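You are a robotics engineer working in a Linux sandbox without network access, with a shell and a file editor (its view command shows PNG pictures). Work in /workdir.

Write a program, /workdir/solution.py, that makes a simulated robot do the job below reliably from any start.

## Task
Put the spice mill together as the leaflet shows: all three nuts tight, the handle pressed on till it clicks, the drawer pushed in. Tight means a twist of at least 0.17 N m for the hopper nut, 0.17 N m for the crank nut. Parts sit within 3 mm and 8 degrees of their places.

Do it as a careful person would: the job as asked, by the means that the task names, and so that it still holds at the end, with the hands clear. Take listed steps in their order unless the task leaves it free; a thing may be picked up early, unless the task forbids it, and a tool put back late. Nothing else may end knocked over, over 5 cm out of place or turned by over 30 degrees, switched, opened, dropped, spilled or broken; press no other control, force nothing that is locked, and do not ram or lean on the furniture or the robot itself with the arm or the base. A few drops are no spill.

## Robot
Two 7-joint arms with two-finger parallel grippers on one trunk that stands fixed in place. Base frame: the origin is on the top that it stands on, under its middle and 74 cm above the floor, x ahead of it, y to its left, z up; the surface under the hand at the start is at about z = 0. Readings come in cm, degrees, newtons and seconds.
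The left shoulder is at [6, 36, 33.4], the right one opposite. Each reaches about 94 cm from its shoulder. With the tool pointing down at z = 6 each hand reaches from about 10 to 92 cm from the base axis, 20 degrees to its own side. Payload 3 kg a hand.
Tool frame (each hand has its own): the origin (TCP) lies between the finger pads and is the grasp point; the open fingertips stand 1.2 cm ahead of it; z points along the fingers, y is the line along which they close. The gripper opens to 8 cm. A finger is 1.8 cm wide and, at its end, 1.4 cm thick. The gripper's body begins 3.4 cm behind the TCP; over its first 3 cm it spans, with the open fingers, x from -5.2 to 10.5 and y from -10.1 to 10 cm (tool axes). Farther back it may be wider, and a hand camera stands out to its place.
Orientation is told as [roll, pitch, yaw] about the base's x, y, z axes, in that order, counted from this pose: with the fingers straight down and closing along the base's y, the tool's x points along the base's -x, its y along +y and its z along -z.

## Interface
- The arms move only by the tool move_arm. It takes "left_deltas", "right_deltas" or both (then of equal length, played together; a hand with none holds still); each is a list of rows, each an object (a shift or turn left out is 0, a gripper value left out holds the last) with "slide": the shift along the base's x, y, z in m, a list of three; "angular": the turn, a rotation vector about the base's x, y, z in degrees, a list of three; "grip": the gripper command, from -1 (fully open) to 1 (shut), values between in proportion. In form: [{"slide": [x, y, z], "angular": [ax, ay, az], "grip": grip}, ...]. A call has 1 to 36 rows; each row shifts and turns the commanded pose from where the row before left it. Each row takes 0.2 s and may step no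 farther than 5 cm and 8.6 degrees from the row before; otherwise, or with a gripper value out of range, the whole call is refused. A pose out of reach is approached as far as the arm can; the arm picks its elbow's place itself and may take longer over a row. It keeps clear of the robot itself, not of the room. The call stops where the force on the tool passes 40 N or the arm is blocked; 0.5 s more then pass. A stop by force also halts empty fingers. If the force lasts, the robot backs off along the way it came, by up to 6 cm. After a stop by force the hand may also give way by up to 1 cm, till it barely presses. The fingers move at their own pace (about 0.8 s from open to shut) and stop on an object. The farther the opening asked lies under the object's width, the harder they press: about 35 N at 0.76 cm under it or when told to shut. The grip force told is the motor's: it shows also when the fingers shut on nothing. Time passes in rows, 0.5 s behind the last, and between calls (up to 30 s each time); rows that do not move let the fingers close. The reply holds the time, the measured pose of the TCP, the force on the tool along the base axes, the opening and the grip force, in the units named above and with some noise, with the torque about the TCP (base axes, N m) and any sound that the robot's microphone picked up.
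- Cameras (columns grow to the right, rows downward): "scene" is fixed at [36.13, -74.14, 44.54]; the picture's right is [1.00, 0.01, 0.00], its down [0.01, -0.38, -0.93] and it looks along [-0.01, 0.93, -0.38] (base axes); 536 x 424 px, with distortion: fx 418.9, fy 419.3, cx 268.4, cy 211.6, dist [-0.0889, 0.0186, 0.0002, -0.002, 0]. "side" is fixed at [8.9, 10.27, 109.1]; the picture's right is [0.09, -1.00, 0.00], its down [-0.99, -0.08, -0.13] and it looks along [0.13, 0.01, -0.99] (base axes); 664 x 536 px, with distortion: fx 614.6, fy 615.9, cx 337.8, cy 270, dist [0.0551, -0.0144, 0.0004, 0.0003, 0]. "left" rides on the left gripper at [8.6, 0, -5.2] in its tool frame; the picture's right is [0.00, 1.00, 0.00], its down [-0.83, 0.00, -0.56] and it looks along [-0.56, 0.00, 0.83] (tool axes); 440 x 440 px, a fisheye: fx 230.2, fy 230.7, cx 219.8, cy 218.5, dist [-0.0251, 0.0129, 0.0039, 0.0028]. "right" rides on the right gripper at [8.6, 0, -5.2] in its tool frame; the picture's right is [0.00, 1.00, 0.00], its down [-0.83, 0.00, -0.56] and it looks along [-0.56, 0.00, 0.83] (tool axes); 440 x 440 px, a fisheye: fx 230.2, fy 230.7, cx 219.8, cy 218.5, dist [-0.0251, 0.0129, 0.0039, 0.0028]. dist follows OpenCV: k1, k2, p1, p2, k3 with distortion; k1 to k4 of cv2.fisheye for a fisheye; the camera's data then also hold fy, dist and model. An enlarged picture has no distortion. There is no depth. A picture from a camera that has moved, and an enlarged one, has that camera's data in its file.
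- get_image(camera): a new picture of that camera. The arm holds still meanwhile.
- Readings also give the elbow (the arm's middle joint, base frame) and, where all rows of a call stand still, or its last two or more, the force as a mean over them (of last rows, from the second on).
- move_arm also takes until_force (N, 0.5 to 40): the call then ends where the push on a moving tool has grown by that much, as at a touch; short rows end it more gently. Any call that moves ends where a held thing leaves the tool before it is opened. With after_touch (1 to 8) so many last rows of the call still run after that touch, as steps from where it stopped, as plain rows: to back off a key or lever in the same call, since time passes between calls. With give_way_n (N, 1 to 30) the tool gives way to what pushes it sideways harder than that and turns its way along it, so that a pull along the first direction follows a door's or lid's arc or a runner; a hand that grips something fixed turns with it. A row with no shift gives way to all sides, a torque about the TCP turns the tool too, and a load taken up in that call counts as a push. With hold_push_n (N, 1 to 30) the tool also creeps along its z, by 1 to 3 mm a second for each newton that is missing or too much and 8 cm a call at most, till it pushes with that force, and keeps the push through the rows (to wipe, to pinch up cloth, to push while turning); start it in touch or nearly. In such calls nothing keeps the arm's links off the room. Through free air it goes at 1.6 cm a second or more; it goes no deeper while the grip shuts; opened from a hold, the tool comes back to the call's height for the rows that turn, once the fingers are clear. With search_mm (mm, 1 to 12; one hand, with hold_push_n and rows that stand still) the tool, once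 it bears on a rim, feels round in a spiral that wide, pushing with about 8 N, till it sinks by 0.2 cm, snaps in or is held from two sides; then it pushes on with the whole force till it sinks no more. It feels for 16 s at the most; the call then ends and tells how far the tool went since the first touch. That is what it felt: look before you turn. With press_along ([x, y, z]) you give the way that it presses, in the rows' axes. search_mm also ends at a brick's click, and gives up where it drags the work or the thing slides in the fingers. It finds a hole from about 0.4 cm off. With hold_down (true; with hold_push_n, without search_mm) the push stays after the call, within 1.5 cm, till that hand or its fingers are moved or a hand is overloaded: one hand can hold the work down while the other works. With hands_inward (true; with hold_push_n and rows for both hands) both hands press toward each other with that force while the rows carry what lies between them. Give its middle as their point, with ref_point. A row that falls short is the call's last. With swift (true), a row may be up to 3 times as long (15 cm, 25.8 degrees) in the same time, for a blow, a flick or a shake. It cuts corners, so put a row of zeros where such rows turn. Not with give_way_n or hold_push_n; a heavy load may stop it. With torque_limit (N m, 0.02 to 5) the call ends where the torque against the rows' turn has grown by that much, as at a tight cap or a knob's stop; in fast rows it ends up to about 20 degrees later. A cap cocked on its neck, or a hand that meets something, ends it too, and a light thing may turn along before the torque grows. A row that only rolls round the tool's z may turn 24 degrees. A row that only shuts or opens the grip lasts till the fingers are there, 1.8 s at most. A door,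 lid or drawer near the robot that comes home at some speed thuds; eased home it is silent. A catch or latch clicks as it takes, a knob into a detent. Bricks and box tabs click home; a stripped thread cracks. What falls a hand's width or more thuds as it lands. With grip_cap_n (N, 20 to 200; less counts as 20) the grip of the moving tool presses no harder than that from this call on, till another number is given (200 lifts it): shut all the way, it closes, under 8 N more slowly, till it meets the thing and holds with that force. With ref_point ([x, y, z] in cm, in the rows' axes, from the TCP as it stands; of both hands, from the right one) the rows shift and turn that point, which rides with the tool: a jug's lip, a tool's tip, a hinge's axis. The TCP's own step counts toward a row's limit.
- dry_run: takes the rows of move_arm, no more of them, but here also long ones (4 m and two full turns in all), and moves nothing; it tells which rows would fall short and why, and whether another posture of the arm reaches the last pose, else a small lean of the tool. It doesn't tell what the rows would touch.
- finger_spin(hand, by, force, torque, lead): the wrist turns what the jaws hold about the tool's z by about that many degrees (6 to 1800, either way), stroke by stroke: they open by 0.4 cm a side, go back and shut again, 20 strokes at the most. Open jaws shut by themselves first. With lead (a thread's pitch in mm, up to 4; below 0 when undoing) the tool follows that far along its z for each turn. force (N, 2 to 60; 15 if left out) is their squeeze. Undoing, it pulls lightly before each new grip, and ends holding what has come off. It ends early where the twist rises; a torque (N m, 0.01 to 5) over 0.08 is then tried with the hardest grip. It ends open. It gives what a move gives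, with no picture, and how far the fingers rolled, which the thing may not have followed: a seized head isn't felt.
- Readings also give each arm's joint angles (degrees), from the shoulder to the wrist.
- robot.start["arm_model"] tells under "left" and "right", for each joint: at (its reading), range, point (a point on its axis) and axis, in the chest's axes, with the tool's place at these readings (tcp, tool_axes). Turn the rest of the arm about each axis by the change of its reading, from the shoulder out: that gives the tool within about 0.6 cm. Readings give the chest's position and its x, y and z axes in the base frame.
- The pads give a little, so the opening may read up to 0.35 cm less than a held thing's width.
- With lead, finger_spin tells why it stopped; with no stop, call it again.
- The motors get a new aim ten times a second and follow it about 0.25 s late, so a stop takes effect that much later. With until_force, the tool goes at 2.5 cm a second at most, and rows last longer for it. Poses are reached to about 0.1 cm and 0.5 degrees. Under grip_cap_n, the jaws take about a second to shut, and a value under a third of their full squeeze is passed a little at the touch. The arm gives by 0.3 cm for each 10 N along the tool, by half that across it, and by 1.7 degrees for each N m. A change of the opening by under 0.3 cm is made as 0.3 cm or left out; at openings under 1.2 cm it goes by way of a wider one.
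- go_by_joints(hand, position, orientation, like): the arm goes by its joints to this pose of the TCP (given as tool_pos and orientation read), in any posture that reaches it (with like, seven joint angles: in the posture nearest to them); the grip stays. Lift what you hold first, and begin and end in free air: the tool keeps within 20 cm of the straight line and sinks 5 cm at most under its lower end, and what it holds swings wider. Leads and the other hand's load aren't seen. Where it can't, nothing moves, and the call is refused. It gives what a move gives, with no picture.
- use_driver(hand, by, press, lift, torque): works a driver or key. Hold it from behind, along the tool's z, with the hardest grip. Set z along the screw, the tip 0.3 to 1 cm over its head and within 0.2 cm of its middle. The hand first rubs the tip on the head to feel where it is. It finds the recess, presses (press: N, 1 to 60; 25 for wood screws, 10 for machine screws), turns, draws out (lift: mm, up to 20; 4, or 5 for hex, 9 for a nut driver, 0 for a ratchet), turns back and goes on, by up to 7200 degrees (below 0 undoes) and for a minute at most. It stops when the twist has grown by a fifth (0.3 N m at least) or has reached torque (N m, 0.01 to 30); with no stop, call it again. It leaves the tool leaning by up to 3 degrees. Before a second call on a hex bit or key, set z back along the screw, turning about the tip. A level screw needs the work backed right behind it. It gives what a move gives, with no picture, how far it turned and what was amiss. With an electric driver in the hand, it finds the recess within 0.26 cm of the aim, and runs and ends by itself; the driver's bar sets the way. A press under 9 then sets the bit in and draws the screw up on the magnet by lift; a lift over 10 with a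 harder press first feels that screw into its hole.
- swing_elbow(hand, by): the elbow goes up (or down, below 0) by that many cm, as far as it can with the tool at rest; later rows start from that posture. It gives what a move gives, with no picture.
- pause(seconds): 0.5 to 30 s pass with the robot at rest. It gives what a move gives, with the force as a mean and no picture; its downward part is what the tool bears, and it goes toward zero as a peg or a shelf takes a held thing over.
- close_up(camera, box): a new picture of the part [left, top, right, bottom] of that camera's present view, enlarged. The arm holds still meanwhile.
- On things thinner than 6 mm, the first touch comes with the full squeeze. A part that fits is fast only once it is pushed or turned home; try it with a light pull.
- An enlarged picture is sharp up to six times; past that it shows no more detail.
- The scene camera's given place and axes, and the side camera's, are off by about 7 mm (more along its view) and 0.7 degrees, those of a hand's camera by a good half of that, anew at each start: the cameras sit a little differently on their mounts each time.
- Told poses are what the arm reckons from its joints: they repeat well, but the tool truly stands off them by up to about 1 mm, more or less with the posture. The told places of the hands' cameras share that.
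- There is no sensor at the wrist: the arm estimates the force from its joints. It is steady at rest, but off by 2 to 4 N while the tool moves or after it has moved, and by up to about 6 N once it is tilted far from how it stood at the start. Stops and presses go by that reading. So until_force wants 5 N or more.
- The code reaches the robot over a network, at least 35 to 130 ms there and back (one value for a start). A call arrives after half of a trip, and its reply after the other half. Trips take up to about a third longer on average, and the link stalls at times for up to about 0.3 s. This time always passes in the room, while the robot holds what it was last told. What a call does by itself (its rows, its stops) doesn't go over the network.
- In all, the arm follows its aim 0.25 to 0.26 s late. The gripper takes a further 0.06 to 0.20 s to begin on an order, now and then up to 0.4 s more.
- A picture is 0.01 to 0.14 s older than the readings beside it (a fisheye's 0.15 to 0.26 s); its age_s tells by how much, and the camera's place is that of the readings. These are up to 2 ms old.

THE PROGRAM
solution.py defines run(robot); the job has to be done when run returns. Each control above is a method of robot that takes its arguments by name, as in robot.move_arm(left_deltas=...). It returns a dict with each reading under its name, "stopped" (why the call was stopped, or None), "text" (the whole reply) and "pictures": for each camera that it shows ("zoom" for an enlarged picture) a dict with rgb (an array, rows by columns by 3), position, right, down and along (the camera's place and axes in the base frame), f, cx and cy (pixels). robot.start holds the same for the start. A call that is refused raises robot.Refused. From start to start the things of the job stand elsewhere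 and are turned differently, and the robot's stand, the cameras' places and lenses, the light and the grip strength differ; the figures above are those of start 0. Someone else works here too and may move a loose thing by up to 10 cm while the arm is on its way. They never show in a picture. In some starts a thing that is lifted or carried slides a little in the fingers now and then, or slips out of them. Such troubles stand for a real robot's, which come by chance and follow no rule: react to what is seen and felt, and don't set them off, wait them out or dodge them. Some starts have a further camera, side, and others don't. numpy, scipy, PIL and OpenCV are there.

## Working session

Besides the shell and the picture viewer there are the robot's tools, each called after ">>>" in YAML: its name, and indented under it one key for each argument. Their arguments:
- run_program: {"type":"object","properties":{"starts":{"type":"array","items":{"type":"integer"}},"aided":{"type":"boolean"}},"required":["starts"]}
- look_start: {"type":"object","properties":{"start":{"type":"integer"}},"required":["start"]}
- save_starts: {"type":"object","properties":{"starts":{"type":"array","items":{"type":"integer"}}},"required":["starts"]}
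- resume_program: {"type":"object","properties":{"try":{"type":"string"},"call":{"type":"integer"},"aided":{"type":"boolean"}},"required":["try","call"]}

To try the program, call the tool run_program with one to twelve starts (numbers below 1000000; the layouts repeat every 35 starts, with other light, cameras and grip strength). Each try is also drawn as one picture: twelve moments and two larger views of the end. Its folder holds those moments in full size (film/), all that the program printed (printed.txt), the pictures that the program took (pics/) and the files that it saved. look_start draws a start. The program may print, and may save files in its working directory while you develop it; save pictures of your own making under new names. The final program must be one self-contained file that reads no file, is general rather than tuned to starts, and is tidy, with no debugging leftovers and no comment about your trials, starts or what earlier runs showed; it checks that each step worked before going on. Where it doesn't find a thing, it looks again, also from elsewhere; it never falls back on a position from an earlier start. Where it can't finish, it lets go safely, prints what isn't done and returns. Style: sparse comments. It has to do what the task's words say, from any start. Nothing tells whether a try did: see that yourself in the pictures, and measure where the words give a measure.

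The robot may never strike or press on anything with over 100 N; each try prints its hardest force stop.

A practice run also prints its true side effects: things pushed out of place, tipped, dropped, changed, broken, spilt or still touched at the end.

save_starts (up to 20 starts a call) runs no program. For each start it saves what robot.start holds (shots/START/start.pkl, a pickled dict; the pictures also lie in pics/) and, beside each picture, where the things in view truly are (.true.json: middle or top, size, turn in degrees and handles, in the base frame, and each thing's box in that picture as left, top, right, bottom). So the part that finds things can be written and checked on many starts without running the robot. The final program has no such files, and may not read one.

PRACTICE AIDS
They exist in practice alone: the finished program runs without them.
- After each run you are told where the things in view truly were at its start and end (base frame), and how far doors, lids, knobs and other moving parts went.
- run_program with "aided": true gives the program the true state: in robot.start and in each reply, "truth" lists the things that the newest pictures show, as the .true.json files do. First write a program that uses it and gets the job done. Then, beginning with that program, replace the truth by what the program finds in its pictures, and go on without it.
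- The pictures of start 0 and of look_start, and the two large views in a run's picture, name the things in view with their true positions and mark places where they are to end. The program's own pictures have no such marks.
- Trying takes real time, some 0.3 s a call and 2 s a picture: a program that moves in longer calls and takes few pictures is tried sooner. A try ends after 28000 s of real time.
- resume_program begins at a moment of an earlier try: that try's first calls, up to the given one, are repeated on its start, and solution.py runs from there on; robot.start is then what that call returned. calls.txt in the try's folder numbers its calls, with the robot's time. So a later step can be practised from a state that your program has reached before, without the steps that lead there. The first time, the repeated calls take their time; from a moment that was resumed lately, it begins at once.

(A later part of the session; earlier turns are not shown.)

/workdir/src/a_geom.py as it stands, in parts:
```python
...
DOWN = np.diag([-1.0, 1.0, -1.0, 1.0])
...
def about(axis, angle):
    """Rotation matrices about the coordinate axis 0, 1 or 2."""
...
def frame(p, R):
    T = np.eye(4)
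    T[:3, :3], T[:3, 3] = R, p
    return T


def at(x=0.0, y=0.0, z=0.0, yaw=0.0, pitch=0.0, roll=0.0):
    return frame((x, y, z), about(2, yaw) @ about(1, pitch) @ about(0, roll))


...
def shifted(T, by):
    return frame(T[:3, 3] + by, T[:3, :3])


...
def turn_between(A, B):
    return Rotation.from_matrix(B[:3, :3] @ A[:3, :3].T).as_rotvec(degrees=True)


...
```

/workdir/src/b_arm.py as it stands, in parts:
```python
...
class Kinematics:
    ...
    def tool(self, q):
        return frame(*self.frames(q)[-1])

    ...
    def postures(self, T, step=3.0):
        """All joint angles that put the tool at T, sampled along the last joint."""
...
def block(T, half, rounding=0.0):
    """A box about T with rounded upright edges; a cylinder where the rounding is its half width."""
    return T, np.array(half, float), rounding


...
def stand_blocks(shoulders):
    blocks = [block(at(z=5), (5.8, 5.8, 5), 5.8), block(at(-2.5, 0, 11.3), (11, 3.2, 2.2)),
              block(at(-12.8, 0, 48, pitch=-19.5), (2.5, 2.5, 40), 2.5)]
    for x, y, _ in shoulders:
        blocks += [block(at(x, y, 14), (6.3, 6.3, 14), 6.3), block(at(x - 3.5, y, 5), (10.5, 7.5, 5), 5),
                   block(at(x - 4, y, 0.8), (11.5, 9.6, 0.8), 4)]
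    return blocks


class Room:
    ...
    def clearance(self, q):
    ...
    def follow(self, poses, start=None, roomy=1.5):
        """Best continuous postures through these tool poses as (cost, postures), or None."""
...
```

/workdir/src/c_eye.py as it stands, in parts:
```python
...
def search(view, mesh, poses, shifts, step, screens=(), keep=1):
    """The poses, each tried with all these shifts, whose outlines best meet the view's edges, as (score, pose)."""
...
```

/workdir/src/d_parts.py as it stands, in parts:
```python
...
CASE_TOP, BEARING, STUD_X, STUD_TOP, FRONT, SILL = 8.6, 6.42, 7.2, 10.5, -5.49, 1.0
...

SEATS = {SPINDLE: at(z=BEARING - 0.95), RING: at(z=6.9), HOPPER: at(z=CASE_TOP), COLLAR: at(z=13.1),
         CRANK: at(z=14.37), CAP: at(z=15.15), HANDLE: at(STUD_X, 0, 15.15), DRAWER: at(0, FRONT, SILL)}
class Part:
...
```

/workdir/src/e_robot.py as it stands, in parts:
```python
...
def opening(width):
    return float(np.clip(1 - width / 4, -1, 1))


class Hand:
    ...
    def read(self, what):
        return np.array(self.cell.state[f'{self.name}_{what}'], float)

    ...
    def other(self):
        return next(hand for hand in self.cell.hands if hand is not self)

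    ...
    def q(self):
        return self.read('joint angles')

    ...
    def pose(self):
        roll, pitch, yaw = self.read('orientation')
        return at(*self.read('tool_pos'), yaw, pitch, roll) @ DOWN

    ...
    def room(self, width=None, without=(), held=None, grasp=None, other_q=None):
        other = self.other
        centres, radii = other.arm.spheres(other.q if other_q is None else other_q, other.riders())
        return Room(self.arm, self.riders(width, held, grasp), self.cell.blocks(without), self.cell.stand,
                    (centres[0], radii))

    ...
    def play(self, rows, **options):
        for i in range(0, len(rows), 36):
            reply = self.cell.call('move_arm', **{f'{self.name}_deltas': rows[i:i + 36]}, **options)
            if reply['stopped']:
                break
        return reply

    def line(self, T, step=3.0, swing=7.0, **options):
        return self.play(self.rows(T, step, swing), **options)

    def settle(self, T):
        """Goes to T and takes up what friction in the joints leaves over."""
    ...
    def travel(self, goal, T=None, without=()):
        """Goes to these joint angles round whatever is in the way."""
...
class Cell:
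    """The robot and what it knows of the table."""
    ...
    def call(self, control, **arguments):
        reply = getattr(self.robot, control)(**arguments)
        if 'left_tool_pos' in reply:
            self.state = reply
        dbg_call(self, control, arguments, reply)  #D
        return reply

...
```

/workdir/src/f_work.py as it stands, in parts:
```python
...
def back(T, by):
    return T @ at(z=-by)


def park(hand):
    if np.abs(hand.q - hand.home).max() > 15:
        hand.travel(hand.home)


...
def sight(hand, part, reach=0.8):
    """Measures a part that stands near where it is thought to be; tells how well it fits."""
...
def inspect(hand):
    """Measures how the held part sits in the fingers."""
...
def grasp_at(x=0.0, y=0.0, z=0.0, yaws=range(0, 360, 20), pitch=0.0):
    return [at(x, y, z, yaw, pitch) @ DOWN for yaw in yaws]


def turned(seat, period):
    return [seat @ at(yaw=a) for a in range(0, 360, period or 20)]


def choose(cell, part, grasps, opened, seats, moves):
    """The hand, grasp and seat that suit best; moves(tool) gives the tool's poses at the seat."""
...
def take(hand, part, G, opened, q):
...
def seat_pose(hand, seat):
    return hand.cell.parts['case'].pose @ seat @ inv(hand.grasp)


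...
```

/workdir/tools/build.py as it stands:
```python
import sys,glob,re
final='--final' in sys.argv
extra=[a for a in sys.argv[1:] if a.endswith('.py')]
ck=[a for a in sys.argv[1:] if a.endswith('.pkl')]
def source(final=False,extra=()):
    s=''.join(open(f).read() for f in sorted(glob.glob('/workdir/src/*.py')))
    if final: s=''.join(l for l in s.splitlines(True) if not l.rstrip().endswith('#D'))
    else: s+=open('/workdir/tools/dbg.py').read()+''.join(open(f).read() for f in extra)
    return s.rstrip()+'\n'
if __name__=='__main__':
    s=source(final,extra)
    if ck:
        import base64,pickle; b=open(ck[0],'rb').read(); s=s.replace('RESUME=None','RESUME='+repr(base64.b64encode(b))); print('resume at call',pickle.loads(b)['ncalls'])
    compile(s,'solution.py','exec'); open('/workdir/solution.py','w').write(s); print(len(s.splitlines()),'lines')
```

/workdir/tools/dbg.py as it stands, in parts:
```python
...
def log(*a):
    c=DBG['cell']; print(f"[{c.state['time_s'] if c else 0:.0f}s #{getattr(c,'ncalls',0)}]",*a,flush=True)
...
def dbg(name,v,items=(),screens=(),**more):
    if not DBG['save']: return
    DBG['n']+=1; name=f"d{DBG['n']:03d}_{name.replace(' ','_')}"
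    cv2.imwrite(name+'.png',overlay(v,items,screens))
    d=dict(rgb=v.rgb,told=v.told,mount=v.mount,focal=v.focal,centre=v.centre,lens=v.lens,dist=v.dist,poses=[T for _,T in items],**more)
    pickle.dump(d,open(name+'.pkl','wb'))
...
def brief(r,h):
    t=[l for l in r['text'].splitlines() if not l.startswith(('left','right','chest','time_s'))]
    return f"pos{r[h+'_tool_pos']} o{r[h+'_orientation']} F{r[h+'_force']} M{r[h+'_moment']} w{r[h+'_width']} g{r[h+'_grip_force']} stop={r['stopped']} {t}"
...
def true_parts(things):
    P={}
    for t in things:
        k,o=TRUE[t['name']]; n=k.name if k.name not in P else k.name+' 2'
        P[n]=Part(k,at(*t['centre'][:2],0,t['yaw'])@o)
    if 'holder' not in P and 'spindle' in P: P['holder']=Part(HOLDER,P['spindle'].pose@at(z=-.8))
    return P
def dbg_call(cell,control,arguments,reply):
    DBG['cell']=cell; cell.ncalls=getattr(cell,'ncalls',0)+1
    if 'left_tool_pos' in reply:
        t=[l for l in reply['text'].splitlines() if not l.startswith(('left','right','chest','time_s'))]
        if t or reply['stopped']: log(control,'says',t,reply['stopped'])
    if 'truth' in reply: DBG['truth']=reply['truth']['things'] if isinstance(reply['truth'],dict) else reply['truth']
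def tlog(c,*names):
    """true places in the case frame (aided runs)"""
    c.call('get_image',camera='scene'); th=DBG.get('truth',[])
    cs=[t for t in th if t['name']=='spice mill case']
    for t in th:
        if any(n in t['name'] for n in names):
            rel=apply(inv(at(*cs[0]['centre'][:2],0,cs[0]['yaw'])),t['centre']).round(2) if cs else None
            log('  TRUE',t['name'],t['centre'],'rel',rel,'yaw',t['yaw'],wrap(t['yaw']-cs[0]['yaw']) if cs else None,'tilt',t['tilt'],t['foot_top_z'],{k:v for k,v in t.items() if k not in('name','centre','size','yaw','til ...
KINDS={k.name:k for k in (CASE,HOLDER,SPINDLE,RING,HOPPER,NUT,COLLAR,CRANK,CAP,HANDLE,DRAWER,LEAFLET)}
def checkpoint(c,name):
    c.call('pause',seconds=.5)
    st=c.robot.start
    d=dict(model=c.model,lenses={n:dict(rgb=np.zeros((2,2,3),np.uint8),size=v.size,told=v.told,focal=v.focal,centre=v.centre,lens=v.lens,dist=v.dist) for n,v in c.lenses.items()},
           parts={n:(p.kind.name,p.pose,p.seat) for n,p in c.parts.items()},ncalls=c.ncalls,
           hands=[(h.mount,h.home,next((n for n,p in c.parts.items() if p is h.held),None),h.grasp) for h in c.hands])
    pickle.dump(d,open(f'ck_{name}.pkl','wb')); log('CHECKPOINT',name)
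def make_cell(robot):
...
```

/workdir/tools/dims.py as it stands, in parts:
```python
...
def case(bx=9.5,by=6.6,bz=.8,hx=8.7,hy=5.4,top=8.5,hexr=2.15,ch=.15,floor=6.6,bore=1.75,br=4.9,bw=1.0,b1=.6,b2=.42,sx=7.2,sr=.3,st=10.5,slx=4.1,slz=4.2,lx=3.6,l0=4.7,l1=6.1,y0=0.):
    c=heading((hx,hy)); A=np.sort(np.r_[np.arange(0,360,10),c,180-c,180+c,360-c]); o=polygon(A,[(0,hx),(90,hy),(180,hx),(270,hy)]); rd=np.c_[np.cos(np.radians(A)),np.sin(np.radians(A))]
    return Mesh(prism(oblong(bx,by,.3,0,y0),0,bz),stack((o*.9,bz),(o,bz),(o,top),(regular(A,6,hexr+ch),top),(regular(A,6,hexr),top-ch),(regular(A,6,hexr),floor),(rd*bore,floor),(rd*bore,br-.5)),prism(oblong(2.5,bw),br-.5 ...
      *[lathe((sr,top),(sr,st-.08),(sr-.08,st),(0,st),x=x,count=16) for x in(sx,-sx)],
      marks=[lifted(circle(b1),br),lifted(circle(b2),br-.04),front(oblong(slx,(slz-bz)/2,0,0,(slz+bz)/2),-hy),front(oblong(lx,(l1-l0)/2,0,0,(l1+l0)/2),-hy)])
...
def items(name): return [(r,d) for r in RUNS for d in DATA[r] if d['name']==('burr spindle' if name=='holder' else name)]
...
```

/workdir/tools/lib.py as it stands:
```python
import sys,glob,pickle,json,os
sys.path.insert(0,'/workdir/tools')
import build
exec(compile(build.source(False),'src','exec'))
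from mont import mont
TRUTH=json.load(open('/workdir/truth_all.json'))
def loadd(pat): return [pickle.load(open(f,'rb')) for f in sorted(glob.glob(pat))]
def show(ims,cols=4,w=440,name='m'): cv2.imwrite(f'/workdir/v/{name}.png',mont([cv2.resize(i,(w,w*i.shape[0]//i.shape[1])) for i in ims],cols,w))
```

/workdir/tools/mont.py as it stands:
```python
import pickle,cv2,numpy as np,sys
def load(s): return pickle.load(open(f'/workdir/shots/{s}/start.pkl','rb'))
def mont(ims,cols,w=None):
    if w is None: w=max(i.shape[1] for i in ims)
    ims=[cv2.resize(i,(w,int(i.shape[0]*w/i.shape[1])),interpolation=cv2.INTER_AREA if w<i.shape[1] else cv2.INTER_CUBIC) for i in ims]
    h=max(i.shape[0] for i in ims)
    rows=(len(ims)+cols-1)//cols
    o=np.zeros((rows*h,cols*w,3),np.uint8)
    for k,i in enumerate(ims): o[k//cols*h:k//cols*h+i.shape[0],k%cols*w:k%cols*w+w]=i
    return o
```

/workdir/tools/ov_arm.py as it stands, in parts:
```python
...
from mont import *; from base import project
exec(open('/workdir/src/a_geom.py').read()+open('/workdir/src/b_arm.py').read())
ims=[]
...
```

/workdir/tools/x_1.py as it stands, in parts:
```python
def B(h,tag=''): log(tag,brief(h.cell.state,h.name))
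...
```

```bash
cd /workdir; grep -v TRUE runs/009_start18/printed.txt | cut -c1-260 | head -60; sed -n 86,100p runs/009_start18/calls.txt
```

```text
[0s #0] ['case', 'spindle', 'burr ring', 'hopper', 'collar', 'crank', 'drawer', 'hopper nut', 'hopper nut 2', 'crank nut', 'handle', 'leaflet', 'holder']
[18s #12] calibrated right [ 0.367  0.29   0.657  0.372 -0.017 -0.276 -0.048 -0.033  0.115] 0.82
[37s #24] calibrated left [ 0.064  0.365  0.411  0.192 -0.303 -0.018  0.019  0.08   0.101] 0.87
[38s #25] CHECKPOINT cal
[38s #25] chose spindle left 0.2 [  38.  -12.   -6.  163.   -2.   29. -113.] [  52.    6.   -2.  135.    0.   39. -107.]
[38s #25] plan took 0.4
[42s #28] sight spindle 0.56 0.63 [36.15 16.19  0.83] ypr[-84.6   0.   -0. ] moved [ 0.01 -0.05  0.03] ypr[ 3.4  0.  -0. ]
[48s #35] gripped pos[36.09, 16.19, 8.83] o[-0.2, 0.0, -144.8] F[1.2, 0.2, -0.2] M[-0.21, 0.2, 0.13] w0.96 g35.2 stop=None []
[50s #37] inspect spindle 0.72 change [-0.03  0.11  0.01] ypr[1.2 0.2 0.5]
[53s #40] sight case 0.82 0.76 [39.42 -2.58  0.02] ypr[-95.7   0.   -0. ] moved [ 0.01 -0.03  0.02] ypr[ 0.1  0.  -0. ]
[53s #41] inspect spindle 0.69 change [-0.05  0.01 -0.04] ypr[0.4 0.3 0. ]
[56s #44] sight case 0.82 0.73 [39.47 -2.58  0.04] ypr[-95.7   0.   -0. ] moved [-0.01  0.05  0.02] ypr[ 0.  0. -0.]
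[56s #45] inspect spindle 0.71 change [ 0.05 -0.02 -0.04] ypr[ 0.  -0.4  0.1]
[60s #50] aligned pos[39.37, -2.48, 15.0] o[0.5, 0.1, -153.9] F[0.9, -0.9, -2.4] M[-0.01, 0.07, 0.09] w0.96 g35.1 stop=None []
[64s #51] move_arm says ["stopped in row 12 (left hand): the force on the tool changed by as much as was asked; the commanded pose now lies on the row's line, as far along as the tool got"] stopped in row 12 (left hand): the force on the tool changed by as muc
[64s #51] lowered pos[39.39, -2.55, 13.43] o[0.3, -0.3, -154.5] F[1.0, -0.2, -0.1] M[-0.06, 0.13, 0.17] w0.96 g34.7 stop=stopped in row 12 (left hand): the force on the tool changed by as much as was asked; the commanded pose now lies on the row's line, as far
[64s #51] left to go [-0.03 -0.02 -0.01]
[64s #52] inspect spindle 0.65 change [ 0.01 -0.03  0.02] ypr[ 0.1 -0.1 -0.1]
[66s #55] spindle 0.6 [-0.02 -0.03  5.5 ] ypr[ 4.4  0.1 -0.4] tip [-0.01  0.04 16.3 ]
[67s #57] CHECKPOINT spindle
[67s #57] chose burr ring right 1.54 [ 81.  48. -20.  94. -35.  57. -53.] [ 46.  25.   2. 105.  -5.  95.  -5.]
[67s #57] plan took 0.2
[77s #63] sight burr ring 0.64 0.7 [47.36 14.27 -0.01] ypr[113.3   0.   -0. ] moved [ 0.25  0.16 -0.01] ypr[ 0.3  0.  -0. ]
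[81s #66] gripped pos[47.36, 14.24, 1.99] o[-0.2, 45.3, 143.5] F[0.4, -1.3, 3.9] M[0.23, 0.09, -0.04] w4.19 g35.2 stop=None []
[82s #68] inspect burr ring 0.54 change [ 0.03 -0.03  0.03] ypr[ 0.1  1.  -0.2]
[87s #72] sight case 0.7 0.63 [39.42 -2.56  0.03] ypr[-95.9   0.   -0. ] moved [-0.01 -0.05 -0.01] ypr[-0.2  0.   0. ]
[87s #73] inspect burr ring 0.53 change [0.06 0.08 0.17] ypr[-0.3 -0.6  0. ]
[90s #76] sight case 0.65 0.63 [39.41 -2.51  0.  ] ypr[-96.2   0.   -0. ] moved [-0.05 -0.01 -0.03] ypr[-0.3  0.  -0. ]
[90s #77] inspect burr ring 0.53 change [ 0.04  0.05 -0.04] ypr[ 0.2  0.2 -0.3]
[92s #79] aligned pos[39.6, -2.42, 11.21] o[-0.8, 44.9, 53.8] F[1.2, -0.3, -0.6] M[0.27, -0.08, 0.05] w4.19 g35.4 stop=None []
[94s #80] lowered pos[39.6, -2.44, 10.14] o[-0.1, 44.7, 54.3] F[1.7, -0.4, 0.6] M[0.23, 0.07, 0.0] w4.19 g35.5 stop=None []
[94s #80] left to go [ 0.   -0.01  1.22]
[94s #81] inspect burr ring 0.58 change [-0.01 -0.02 -0.04] ypr[-0.1  0.1  0.3]
[96s #84] spindle 0.59 [ 0.01 -0.    5.55] ypr[-1.2 -0.3 -0.2] tip [-0.04  0.04 16.35]
[96s #85] sight burr ring 0.73 0.78 [39.48 -2.52  6.9 ] ypr[23.9  0.   0. ] moved [ 0.05 -0.04 -0.  ] ypr[ 0.2 -0.  -0. ]
[98s #87] CHECKPOINT ring
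[98s #87] chose hopper right 2.99 [ 73.  24.   4. 120.  -3.  36.  19.] [114. -10. -69. 140. -13.  44. -29.]
[98s #87] plan took 0.0
[102s #91] sight hopper 0.81 0.73 [18.93 20.93  0.  ] ypr[59.8  0.   0. ] moved [-0.01  0.08  0.  ] ypr[-0.2  0.   0. ]
[108s #98] gripped pos[18.98, 20.88, 10.92] o[0.0, 0.0, 59.9] F[-0.1, -0.6, 1.6] M[0.12, -0.15, -0.07] w0.0 g26.8 stop=None []
[110s #100] inspect hopper 0.14 change [-0.07  0.   -0.08] ypr[-0.9 -0.8  0.7]
[114s #103] sight case 0.74 0.62 [39.37 -2.62 -0.  ] ypr[-96.   0.  -0.] moved [ 0.11 -0.03 -0.01] ypr[ 0.2  0.  -0. ]
[114s #104] inspect hopper 0.12 change [ 0.13  0.01 -0.04] ypr[-0.1 -0.5  0. ]
[119s #110] sight case 0.74 0.71 [39.48 -2.66 -0.01] ypr[-96.   0.  -0.] moved [ 0.03  0.11 -0.01] ypr[0. 0. 0.]
[119s #111] inspect hopper 0.15 change [-0.09  0.    0.08] ypr[-0.2  0.9 -0.2]
[123s #116] aligned pos[39.42, -2.68, 23.23] o[0.3, 0.7, 83.1] F[0.0, -1.1, 1.5] M[0.14, -0.09, -0.13] w0.0 g27.3 stop=None []
[129s #117] lowered pos[39.46, -2.65, 19.27] o[0.5, 0.5, 82.9] F[1.1, -2.8, 1.5] M[0.42, 0.03, -0.06] w0.0 g27.2 stop=None []
[129s #117] left to go [-0.03  0.05 -0.19]
[129s #118] inspect hopper 0.17 change [-0.02 -0.04 -0.13] ypr[ 1.1 -0.1  0.4]
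[131s #121] spindle 0.42 [0.   0.01 5.47] ypr[-1.5 -0.5  0.9] tip [-0.09 -0.16 16.27]
[131s #122] sight hopper 0.14 0.23 [39.9  -1.95  8.59] ypr[81.1 -0.   0. ] moved [ 0.75 -0.35  0.01] ypr[-2.9 -0.  -0. ]
[133s #124] CHECKPOINT hopper
86 96.7 s get_image
87 97.8 s pause
88 99.0 s move_arm
89 100.6 s go_by_joints
90 102.1 s go_by_joints
91 102.2 s close_up
92 103.1 s move_arm
93 103.9 s move_arm
94 104.7 s move_arm
95 105.5 s move_arm
96 106.3 s move_arm
97 107.2 s move_arm
98 108.4 s move_arm
99 110.0 s move_arm
100 110.1 s close_up
```

View /workdir/runs/009_start18/film.png

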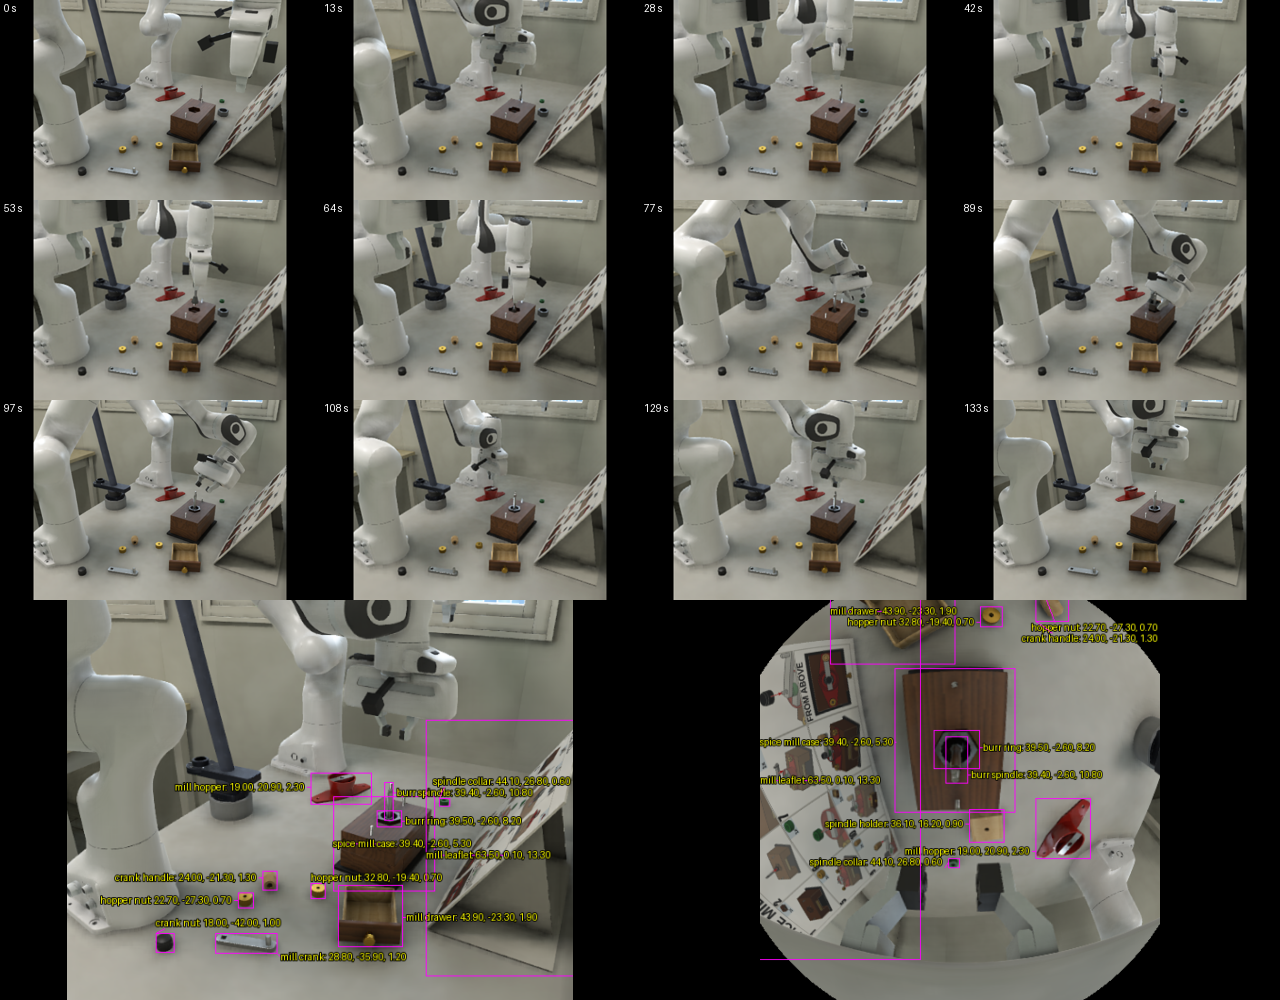

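```bash
cd /workdir; python3 - <<'E'
p='/workdir/tools/dbg.py'; s=open(p).read()
s=s.replace("if not l.startswith(('left','right','chest','time_s'))","if not l.startswith(('left_','right_','chest','time_s'))")
s=s.replace("if t or reply['stopped']: log(control,'says',t,reply['stopped'])","if t: log(control,'says',t)")
s=s.replace(""" stop={r['stopped']} {t}\"""",'"')
open(p,'w').write(s)
E
cat > tools/x_2.py <<'E'
def run(robot):
    c=make_cell(robot); L,R=c.hands
    r=robot.dry_run(right_deltas=[{'slide':[0,0,-.01]}]*7); print(r)
    r=robot.move_arm(right_deltas=[{'slide':[0,0,-.01]}]*4); print(r['text'])
    for d in ((.1,0,0),(0,-.1,0),(0,.1,0),(-.1,0,0)):
        r=robot.dry_run(right_deltas=[{'slide':list(np.array(d)/10)}]*10+[{'slide':[0,0,-.01]}]*7); print(d,r['text'])
    robot.get_image(camera='scene');robot.get_image(camera='right')
E
python3 tools/build.py tools/x_2.py runs/009_start18/ck_ring.pkl
```

```text
resume at call 87
1083 lines
```

>>> resume_program:
  try: "009_start18"
  call: 91
  aided: true

```text
start 18: the program ran to its end; ended at 104 s after 8 calls; force stops 0; side effects: none; picture: runs/010_start18/film.png
truly, at the start (base frame, cm): spice mill case middle [39.4, -2.6, 5.3], turned -96.0 degrees; burr spindle middle [36.2, 16.2, 6.2], turned -88.0 degrees; burr ring middle [47.6, 14.1, 1.2], turned 113.0 degrees; mill hopper middle [19.0, 20.9, 2.3], turned 60.0 degrees; spindle collar middle [44.1, 26.8, 0.6], turned 174.0 degrees; mill crank middle [28.8, -35.9, 1.2], turned 15.0 degrees; mill drawer middle [43.9, -23.3, 1.9], turned 21.0 degrees; hopper nut middle [32.8, -19.4, 0.7], turned 101.0 degrees; hopper nut middle [22.7, -27.3, 0.7], turned 83.0 degrees; crank nut middle [18.0, -42.0, 1.0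], turned 37.0 degrees; crank handle middle [24.0, -21.3, 1.3], turned 124.0 degrees; mill leaflet middle [63.5, 0.1, 13.3], turned -93.0 degrees; spindle holder middle [36.2, 16.2, 0.9], turned -88.0 degrees
truly, at the end (base frame, cm): spice mill case middle [39.4, -2.6, 5.3], turned -96.0 degrees; burr spindle middle [39.4, -2.6, 10.8], turned -98.0 degrees; burr ring middle [39.5, -2.6, 8.2], turned 24.0 degrees; mill hopper middle [19.0, 20.9, 2.3], turned 60.0 degrees; spindle collar middle [44.1, 26.8, 0.6], turned 174.0 degrees; mill crank middle [28.8, -35.9, 1.2], turned 15.0 degrees; mill drawer middle [43.9, -23.3, 1.9], turned 21.0 degrees; hopper nut middle [32.8, -19.4, 0.7], turned 101.0 degrees; hopper nut middle [22.7, -27.3, 0.7], turned 83.0 degrees; crank nut middle [18.0, -42.0, 1.0], turned 37.0 degrees; crank handle middle [24.0, -21.3, 1.3], turned 124.0 degrees; spindle holder middle [36.1, 16.2, 0.9], turned -88.0 degrees
1, 26.8, 0.6], 'size': [2.4, 2.4, 1.1], 'yaw': 174.0, 'tilt': 0, 'foot_top_z': [0.0, 1.1]}, {'name': 'mill crank', 'centre': [28.8, -35.9, 1.2], 'size': [9.2, 1.8, 2.4], 'yaw': 15.0, 'tilt': 0, 'foot_top_z': [0.0, 2.4]}, {'name': 'mill drawer', 'centre': [43.9, -23.3, 1.9], 'size': [9.6, 12.3, 3.8], 'yaw': 21.0, 'tilt': 0, 'foot_top_z': [0.0, 3.9]}, {'name': 'hopper nut', 'centre': [32.8, -19.4, 0.7], 'size': [2.5, 2.5, 1.3], 'yaw': 101.0, 'tilt': 0, 'foot_top_z': [0.0, 1.3]}, {'name': 'hopper nut', 'centre': [22.7, -27.3, 0.7], 'size': [2.5, 2.5, 1.3], 'yaw': 83.0, 'tilt': 0, 'foot_top_z': [0.0, 1.3]}, {'name': 'crank nut', 'centre': [18.0, -42.0, 1.0], 'size': [2.5, 2.5, 2.0], 'yaw': 37.0, 'tilt': 0, 'foot_top_z': [0.0, 2.0]}, {'name': 'crank handle', 'centre': [24.0, -21.3, 1.3], 'size': [2.6, 2.6, 3.5], 'yaw': 124.0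, 'tilt': 94, 'foot_top_z': [-0.1, 2.7]}, {'name': 'spindle holder', 'centre': [36.1, 16.2, 0.9], 'size': [6.0, 6.0, 1.8], 'yaw': -88.0, 'tilt': 0, 'foot_top_z': [0.0, 1.8]}], 'pictures': {}}
time_s: 103.3
left_tool_pos: [35.99, 48.0, 42.04]
left_orientation: [0.1, 0.0, -0.1]
left_force: [1.3, -0.5, 0.0]
left_moment: [-0.04, 0.15, 0.13]
left_width: 2.46
left_grip_force: 0.0
left_joint angles: [-12.7, -43.9, -6.9, 144.5, -5.0, 79.2, -16.8]
left_elbow: [-9.79, 33.5, 61.8]
right_tool_pos: [18.98, 20.87, 10.91]
right_orientation: [0.0, 0.0, 59.9]
right_force: [-0.2, -0.6, 1.5]
right_moment: [0.12, -0.16, -0.07]
right_width: 2.5
right_grip_force: 0.2
right_joint angles: [72.1, 25.2, 5.0, 120.2, -3.8, 34.7, 19.8]
right_elbow: [11.71, -15.9, 58.49]
right hand out of reach, approached as far as the arm can: row 2 (row 2: the arm would meet the robot's body; short by 1.0 cm and 0.0 degrees)
right joints allow a turn about the tool's z of: [0.0, -140.0]
chest position: [0.03, -0.01, 33.41]
chest axes: [[1.0, 0.0, 0.0], [0.0, 1.0, 0.0], [0.0, 0.0, 1.0]]
(0.1, 0, 0) every row is in reach
(0, -0.1, 0) every row is in reach
(0, 0.1, 0) right hand would fall short: row 1, 2, 3, 4, 5, 6, 7, 8, 9, 10, 11, 12, 13, 14, 15, 16, 17 (row 1: the arm would meet the robot's body; short by 1.0 cm and 0.0 degrees; no clear posture reaches the last pose from here)
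(-0.1, 0, 0) right hand would fall short: row 1, 2, 3, 4, 5, 6, 7, 8, 9, 10, 11, 12, 13, 14, 15, 16, 17 (row 1: the arm would meet the robot's body; short by 1.0 cm and 0.0 degrees; no clear posture reaches the last pose from here; it does with the tool turned by [7.0, 13.0, 0.0] degrees about the base axes)
```

```bash
cd /workdir; cat > tools/x_3.py <<'E'
import re
def run(robot):
    c=make_cell(robot); L,R=c.hands
    for h in c.hands: park(h)
    out=[]; h=R
    T=at(40,-5,36)@DOWN; h.travel(h.room().follow([T])[1][0],T); now=h.pose
    def probe(tag,centre,az,z,yaw,pitch,r0=30,r1=7):
        d=about(2,az)@X; A=at(*(np.array(centre)+r0*d[:2]),z,yaw,pitch)@DOWN
        P0=frame(now[:3,3],A[:3,:3]); P1=shifted(A,(36-z)*Z)
        rows=[{'angular':list(turn_between(now,A))},{'slide':list((P1[:3,3]-now[:3,3])/100)},{'slide':[0,0,(z-36)/100]}]
        step=(r0-r1)/33; rows+=[{'slide':list(-d*step/100)}]*33
        t=robot.dry_run(right_deltas=rows)['text']
        out.append(dict(tag=tag,centre=centre,az=az,z=z,yaw=yaw,pitch=pitch,r0=r0,step=step,text=t,q=h.q,oq=h.other.q))
    t0=time.time()
    for z in (1.3,6,12,20,30):
        for az in (-30,-60,-90):
            for yaw in (-90,-60,-30,0,30,60,90,120,150):
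                probe('other',(6,36),az,z,yaw,0)
    for z in (1.3,6,12,20):
        for az in (0,-45):
            for yaw in (-120,-90,-60,-30,0,30,60,90,120,150):
                probe('post',(0,0),az,z,yaw,0,28,5)
    pickle.dump(out,open('probe.pkl','wb'))
    print(out[0]['text'])
E
python3 tools/build.py tools/x_3.py
```

```text
1100 lines
```

>>> run_program:
  starts: [0]
  aided: true

```text
start 0: the program ran to its end; ended at 17 s after 219 calls; force stops 0; side effects: none; picture: runs/011_start0/film.png
truly, at the start (base frame, cm): spice mill case middle [34.4, 10.7, 5.3], turned -88.0 degrees; burr spindle middle [41.6, 27.1, 6.2], turned -83.0 degrees; burr ring middle [16.7, 17.1, 1.2], turned -110.0 degrees; mill hopper middle [22.7, 42.0, 2.3], turned 69.0 degrees; spindle collar middle [47.8, 11.7, 0.6], turned -104.0 degrees; mill crank middle [46.0, -20.5, 1.2], turned -106.0 degrees; mill drawer middle [40.5, -8.6, 1.9], turned -89.0 degrees; hopper nut middle [20.6, -10.0, 0.7], turned -23.0 degrees; hopper nut middle [46.5, 0.2, 0.7], turned -53.0 degrees; crank nut middle [8.8, -17.2, 1.0], turned -4.0 degrees; crank handle middle [24.1, -18.5, 1.3], turned 155.0 degrees; mill leaflet middle [62.6, -0.7, 13.3], turned -86.0 degrees; spindle holder middle [41.6, 27.1, 0.9], turned -83.0 degrees
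truly, at the end (base frame, cm): spice mill case middle [34.4, 10.7, 5.3], turned -88.0 degrees; burr spindle middle [41.6, 27.1, 6.2], turned -83.0 degrees; burr ring middle [16.7, 17.1, 1.2], turned -110.0 degrees; mill hopper middle [22.7, 42.0, 2.3], turned 69.0 degrees; spindle collar middle [47.8, 11.7, 0.6], turned -104.0 degrees; mill crank middle [46.0, -20.5, 1.2], turned -106.0 degrees; mill drawer middle [40.5, -8.6, 1.9], turned -89.0 degrees; hopper nut middle [20.6, -10.0, 0.7], turned -23.0 degrees; hopper nut middle [46.5, 0.2, 0.7], turned -53.0 degrees; crank nut middle [8.8, -17.2, 1.0], turned -4.0 degrees; crank handle middle [24.1, -18.5, 1.3], turned 155.0 degrees; mill leaflet middle [62.6, -0.7, 13.3], turned -86.0 degrees
right hand would fall short: row 2, 3, 4, 5, 6, 7, 8, 9, 10, 11, 12, 13, 14, 15, 16, 17, 18, 19, 20, 21, 22, 23, 24, 25, 26, 27, 28, 29, 30, 31, 32, 33, 34, 35, 36 (row 2: the arm would meet the robot's body; short by 3.8 cm and 0.0 degrees; no clear posture reaches the last pose from here)
```

```bash
cd /workdir; python3 - <<'E'
import pickle,re,glob,collections
o=pickle.load(open(sorted(glob.glob('runs/*/probe.pkl'))[-1],'rb'))
R=collections.defaultdict(list); why=collections.Counter()
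for p in o:
    m=re.search(r'\(row (\d+): ([^;]*);',p['text'])
    if m: n=int(m[1]); why[m[2]]+=1; R[p['tag'],p['z'],p['az']].append(f"{p['r0']-(n-3.5)*p['step']:5.1f}{'b' if 'body' in m[2] else '?'}" if n>3 else f'  r{n}  ')
    else: R[p['tag'],p['z'],p['az']].append('  ok  ')
for k,v in R.items(): print(f'{str(k):22}',' '.join(v))
print(why)
E
```

```text
('other', 1.3, -30)      r2    19.2?  21.3b  19.2b  18.5b  20.6b  19.2b  15.0b  15.0b
('other', 1.3, -60)      r2    21.3b  19.2b  19.2b  20.6b  18.5b  15.0b  15.0b  15.7b
('other', 1.3, -90)      r2     r2     r3     r3     r3     r3     r3     r3     r3  
('other', 6, -30)        r2    22.7?  21.3b  19.2b  18.5b  20.6b  19.2b  15.7b  15.7b
('other', 6, -60)        r2    21.3b  19.2b  19.2b  20.6b  18.5b  17.1?  17.1?  17.1?
('other', 6, -90)        r2     r2     r3     r3     r3     r3     r3     r3     r3  
('other', 12, -30)       r2    24.8?  18.5?  15.0?  16.4b  17.1?  16.4b  15.7?  15.7?
('other', 12, -60)       r2    21.3?  17.8?  17.8?  17.8?  17.8?  17.8?  17.8?  17.8?
('other', 12, -90)       r2     r2     r3     r3     r3     r3     r3     r3     r3  
('other', 20, -30)       r2    23.4?  17.1?  15.0?  15.0?  18.5?  19.9?  16.4?  15.0?
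('other', 20, -60)       r2    18.5?  18.5?  17.8?  22.7?  22.0?  17.8?  17.8?  17.8?
('other', 20, -90)       r2     r2     r3    26.2b   r3    26.2b  26.2b   r3    26.2b
('other', 30, -30)       r2    17.8?  19.9?  20.6?  17.1?  19.2?  20.6?  17.8?  15.0?
('other', 30, -60)       r2    24.8?  24.1?  19.2?  24.1?  23.4?  19.2?  19.2?  19.2?
('other', 30, -90)       r2     r2    29.7b  25.5?  23.4?  20.6?  20.6?  20.6?  24.1?
('post', 1.3, 0)         r2    16.5b  15.1b   9.5b  13.7b   8.8b  12.3b  14.4b  12.3b   8.1b
('post', 1.3, -45)       r3     r3     r3     r3     r3     r3     r3     r3     r3     r3  
('post', 6, 0)           r2    15.8b  13.7b   6.7b  11.6b   6.7b   9.5b  11.6b   9.5b   6.7b
('post', 6, -45)         r3     r3     r3     r3     r3     r3     r3     r3     r3     r3  
('post', 12, 0)          r2    17.2b  13.0b   ok    10.9b   ok     6.0b  10.2b   6.0b   5.3b
('post', 12, -45)        r3     r3     r3     r3     r3     r3     r3     r3     r3     r3  
('post', 20, 0)          r2    17.2b  10.2b   ok     8.8b   ok     ok     8.8b   ok     ok  
('post', 20, -45)        r3     r3     r3     r3     r3     r3     r3     r3     r3     r3  
Counter({"the arm would meet the robot's body": 114, 'the arm would meet the other arm': 57, 'joint 2, 4 at its end (1 is at the shoulder)': 31, 'joint 2, 4, 7 at its end (1 is at the shoulder)': 3, 'joint 4 at its end (1 is at the shoulder)': 2, 'joint 2, 7 at its end (1 is at the shoulder)': 1})
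```

```bash
cd /workdir; python3 - <<'E'
p='src/b_arm.py'; s=open(p).read()
s=s.replace("""block(at(x, y, 14), (6.3, 6.3, 14), 6.3), block(at(x - 3.5, y, 5), (10.5, 7.5, 5), 5),
                   block(at(x - 4, y, 0.8), (11.5, 9.6, 0.8), 4)]""","""block(at(x, y, 14), (6.5, 6.5, 14), 6.5), block(at(x - 3.5, y, 7.5), (13.5, 10, 7.5), 10)]""")
open(p,'w').write(s)
p='src/d_parts.py'; s=open(p).read()
s=s.replace("RING: at(z=6.9)","RING: at(z=6.95)")
open(p,'w').write(s)
E
python3 - <<'E'
s=open('/workdir/tools/x_1.py').read()
open('/workdir/tools/x_0.py','w').write(s[:s.index('def run')])
E
cat > tools/x_2.py <<'E'
def run(robot):
    c=make_cell(robot); L,R=c.hands; P=c.parts
    for by in (30,100,-100,250):
        a=L.q[6]; t=c.state['time_s']; r=c.call('finger_spin',hand='left',by=by); log(by,a,L.q[6],r['time_s']-t,brief(r,'left'))
    nut=P['hopper nut']; seat0=at(STUD_X,0,9.07)
    h,G,seat,q1,q2=choose(c,nut,grasp_at(z=1.35),4,turned(seat0,0),lambda T:[shifted(T,7*Z),shifted(T,.4*Z)] if np.dot(T[:3,0],P['case'].pose[:3,0])>.95 else [at(200)])
    take(h,nut,G,4,q1)
    h.travel(q2,shifted(seat_pose(h,seat),7*Z))
    sight(h,P['case']); inspect(h)
    h.settle(shifted(seat_pose(h,seat),2*Z))
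    sight(h,P['case'],.4); inspect(h)
    h.settle(shifted(seat_pose(h,seat),2*Z)); B(h,'aligned')
    checkpoint(c,'nutover')
    h.line(shifted(seat_pose(h,seat),.7*Z),.1,until_force=6); B(h,'lowered')
    log('left to go',(h.pose[:3,3]-seat_pose(h,seat)[:3,3]).round(2)); inspect(h); tlog(c,'hopper nut')
    def roll(a,**o):
        n=int(abs(a)/20)+1; return [{'angular':list(h.pose[:3,2]*a/n)}]*n
    h.play(roll(45)); B(h,'turned')
    for i in range(8):
        h.play([{'grip':opening(3.2)}]+roll(-90)); B(h,'back')
        h.play([{'grip':1}]); B(h,'shut')
        h.play(roll(90),torque_limit=.25); B(h,'turned')
        inspect(h); tlog(c,'hopper nut')
    checkpoint(c,'nut8')
E
python3 tools/build.py tools/x_0.py tools/x_2.py runs/009_start6/ck_hopper.pkl
```

```text
resume at call 125
1121 lines
```

>>> resume_program:
  try: "009_start6"
  call: 125
  aided: true

```text
start 6: the program crashed; ended at 148 s after 4 calls; force stops 0; side effects: none; picture: runs/012_start6/film.png
truly, at the start (base frame, cm): spice mill case middle [35.0, -3.4, 5.3], turned -90.0 degrees; burr spindle middle [38.1, 17.9, 6.2], turned -108.0 degrees; burr ring middle [41.9, 27.3, 1.2], turned -146.0 degrees; mill hopper middle [12.3, 14.4, 2.3], turned 140.0 degrees; spindle collar middle [17.2, -4.1, 0.6], turned -48.0 degrees; mill crank middle [20.2, -47.5, 1.2], turned 169.0 degrees; mill drawer middle [45.0, -23.7, 1.9], turned -15.0 degrees; hopper nut middle [22.9, -39.4, 0.7], turned -38.0 degrees; hopper nut middle [5.0, -21.3, 0.7], turned -102.0 degrees; crank nut middle [34.1, -33.7, 1.0], turned 87.0 degrees; crank handle middle [18.1, -17.3, 1.3], turned 1.0 degrees; mill leaflet middle [64.0, -8.9, 13.3], turned -92.0 degrees; spindle holder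 middle [38.1, 17.9, 0.9], turned -108.0 degrees
truly, at the end (base frame, cm): spice mill case middle [35.0, -3.4, 5.3], turned -90.0 degrees; burr spindle middle [35.0, -3.4, 10.8], turned -88.0 degrees; burr ring middle [35.0, -3.4, 8.2], turned 150.0 degrees; mill hopper middle [35.0, -3.5, 10.9], turned 90.0 degrees; spindle collar middle [17.2, -4.1, 0.6], turned -48.0 degrees; mill crank middle [20.2, -47.5, 1.2], turned 169.0 degrees; mill drawer middle [45.0, -23.7, 1.9], turned -15.0 degrees; hopper nut middle [22.9, -39.4, 0.7], turned -38.0 degrees; hopper nut middle [5.0, -21.3, 0.7], turned -102.0 degrees; crank nut middle [34.1, -33.7, 1.0], turned 87.0 degrees; crank handle middle [18.1, -17.3, 1.3], turned 1.0 degrees; spindle holder middle [38.2, 17.8, 0.9], turned -109.0 degrees; mill leaflet middle [64.0, -8.9, 13.3], turned -92.0 degrees
[141s #126] finger_spin says ['fingers rolled: 0.0', 'strokes: 0', 'stopped: the jaws are shut, and hold nothing']
[141s #126] 30 -16.7 -16.7 4.299999999999983 pos[36.05, 47.95, 41.99] o[-0.2, 0.1, 0.1] F[0.5, -0.8, -0.4] M[0.11, -0.07, 0.05] w0.0 g0.1
[143s #127] finger_spin says ['fingers rolled: 0.0', 'strokes: 0', 'stopped: the jaws are shut, and hold nothing']
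[143s #127] 100 -16.7 -16.7 2.1000000000000227 pos[36.05, 47.95, 41.99] o[-0.2, 0.1, 0.1] F[0.5, -0.8, -0.4] M[0.11, -0.07, 0.05] w0.0 g0.0
[145s #128] finger_spin says ['fingers rolled: 0.0', 'strokes: 0', 'stopped: the jaws are shut, and hold nothing']
[145s #128] -100 -16.7 -16.7 2.0999999999999943 pos[36.05, 47.95, 41.99] o[-0.2, 0.1, 0.1] F[0.5, -0.8, -0.4] M[0.11, -0.07, 0.06] w0.0 g0.0
[148s #129] finger_spin says ['fingers rolled: 0.0', 'strokes: 0', 'stopped: the jaws are shut, and hold nothing']
[148s #129] 250 -16.7 -16.7 2.1999999999999886 pos[36.05, 47.95, 41.99] o[-0.2, 0.1, 0.1] F[0.6, -0.8, -0.4] M[0.11, -0.07, 0.04] w0.0 g0.1
Traceback (most recent call last):
  File "solution.py", line 1103, in run
    h,G,seat,q1,q2=choose(c,nut,grasp_at(z=1.35),4,turned(seat0,0),lambda T:[shifted(T,7*Z),shifted(T,.4*Z)] if np.dot(T[:3,0],P['case'].pose[:3,0])>.95 else [at(200)])
                   ~~~~~~^^^^^^^^^^^^^^^^^^^^^^^^^^^^^^^^^^^^^^^^^^^^^^^^^^^^^^^^^^^^^^^^^^^^^^^^^^^^^^^^^^^^^^^^^^^^^^^^^^^^^^^^^^^^^^^^^^^^^^^^^^^^^^^^^^^^^^^^^^^^^^^
  File "solution.py", line 980, in choose
    raise Failed(f'no way to bring the {part.kind.name} to its place')
<run_path>.Failed: no way to bring the hopper nut to its place
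```

```bash
cd /workdir; grep -v "hopper nut \[5.0" runs/012_start6/printed.txt | cut -c1-330 | head -70
```

```text
[141s #126] finger_spin says ['fingers rolled: 0.0', 'strokes: 0', 'stopped: the jaws are shut, and hold nothing']
[141s #126] 30 -16.7 -16.7 4.299999999999983 pos[36.05, 47.95, 41.99] o[-0.2, 0.1, 0.1] F[0.5, -0.8, -0.4] M[0.11, -0.07, 0.05] w0.0 g0.1
[143s #127] finger_spin says ['fingers rolled: 0.0', 'strokes: 0', 'stopped: the jaws are shut, and hold nothing']
[143s #127] 100 -16.7 -16.7 2.1000000000000227 pos[36.05, 47.95, 41.99] o[-0.2, 0.1, 0.1] F[0.5, -0.8, -0.4] M[0.11, -0.07, 0.05] w0.0 g0.0
[145s #128] finger_spin says ['fingers rolled: 0.0', 'strokes: 0', 'stopped: the jaws are shut, and hold nothing']
[145s #128] -100 -16.7 -16.7 2.0999999999999943 pos[36.05, 47.95, 41.99] o[-0.2, 0.1, 0.1] F[0.5, -0.8, -0.4] M[0.11, -0.07, 0.06] w0.0 g0.0
[148s #129] finger_spin says ['fingers rolled: 0.0', 'strokes: 0', 'stopped: the jaws are shut, and hold nothing']
[148s #129] 250 -16.7 -16.7 2.1999999999999886 pos[36.05, 47.95, 41.99] o[-0.2, 0.1, 0.1] F[0.6, -0.8, -0.4] M[0.11, -0.07, 0.04] w0.0 g0.1
Traceback (most recent call last):
  File "solution.py", line 1103, in run
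    h,G,seat,q1,q2=choose(c,nut,grasp_at(z=1.35),4,turned(seat0,0),lambda T:[shifted(T,7*Z),shifted(T,.4*Z)] if np.dot(T[:3,0],P['case'].pose[:3,0])>.95 else [at(200)])
                   ~~~~~~^^^^^^^^^^^^^^^^^^^^^^^^^^^^^^^^^^^^^^^^^^^^^^^^^^^^^^^^^^^^^^^^^^^^^^^^^^^^^^^^^^^^^^^^^^^^^^^^^^^^^^^^^^^^^^^^^^^^^^^^^^^^^^^^^^^^^^^^^^^^^^^
  File "solution.py", line 980, in choose
    raise Failed(f'no way to bring the {part.kind.name} to its place')
<run_path>.Failed: no way to bring the hopper nut to its place
```

```bash
cd /workdir/tools; cat >> lib.py <<'E'
class Stub:
    class Refused(Exception): pass
    def __init__(self,s): self.start=pickle.load(open(f'/workdir/shots/{s%35}/start.pkl','rb'))
def offline(s,ck=None):
    c=Cell(Stub(s)); c.state=dict(c.state); c.parts=true_parts(TRUTH[str(s%35)])
    for h in c.hands: setq(h,h.home)
    if ck:
        d=pickle.load(open(ck,'rb'))
        for n,(k,pose,seat) in d['parts'].items(): c.parts[n]=Part(KINDS[k],pose); c.parts[n].seat=seat
    return c
def setq(h,q):
    T=h.arm.tool(q); s=h.cell.state; s[h.name+'_joint angles']=list(q); s[h.name+'_tool_pos']=list(T[:3,3])
    s[h.name+'_orientation']=list(Rotation.from_matrix((T@DOWN)[:3,:3]).as_euler('xyz',degrees=True))
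E
cat > t_a.py <<'E'
from lib import *
c=offline(6,'/workdir/runs/009_start6/ck_hopper.pkl'); nut=c.parts['hopper nut']; case=c.parts['case'].pose
for h in c.hands:
    r=h.room(4,(nut,))
    for G in grasp_at(z=1.35):
        T=nut.pose@G; p=h.arm.postures(T); T2=case@at(7.2,0,9.47)@G; p2=h.arm.postures(T2)
        print(h.name,len(p),len(p) and r.clearance(p).max().round(2),r.follow([back(T,7), shifted(T, 0.3 * Z), shifted(T, 6 * Z)]) is not None,len(p2),len(p2) and r.clearance(p2).max().round(2))
E
OMP_NUM_THREADS=1 python3 t_a.py
```

```text
left 23 -2.39 False 48 -0.19
left 22 -4.13 False 48 0.47
left 25 -3.74 False 46 0.39
left 21 -1.49 False 48 -0.4
left 10 -3.01 False 48 -1.35
left 6 -3.25 False 46 -1.35
left 13 -3.74 False 42 -0.38
left 22 -2.77 False 32 0.39
left 25 -0.76 False 29 0.45
left 23 1.08 False 28 0.61
left 22 0.97 False 28 0.47
left 25 1.06 False 40 0.39
left 23 0.86 False 48 -0.4
left 22 -1.52 False 48 -1.35
left 25 -3.25 False 46 -1.35
left 23 -3.74 False 48 -0.38
left 22 -2.77 False 48 0.39
left 25 -0.76 False 46 0.45
right 37 -2.39 False 46 -0.19
right 43 -4.13 False 45 0.47
right 47 -3.74 False 50 0.39
right 55 -1.49 False 65 -0.4
right 55 -1.52 False 69 -1.35
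right 49 -3.25 False 68 -1.35
right 44 -3.74 False 69 -0.38
right 38 -2.77 False 69 0.39
right 41 -0.76 False 68 0.45
right 56 1.41 False 69 0.61
right 55 0.97 False 69 0.47
right 55 1.06 False 68 0.39
right 56 0.86 False 69 -0.4
right 55 -1.52 False 69 -1.35
right 55 -3.25 False 68 -1.35
right 56 -3.74 False 59 -0.38
right 55 -2.77 False 47 0.39
right 45 -0.76 False 45 0.45
```

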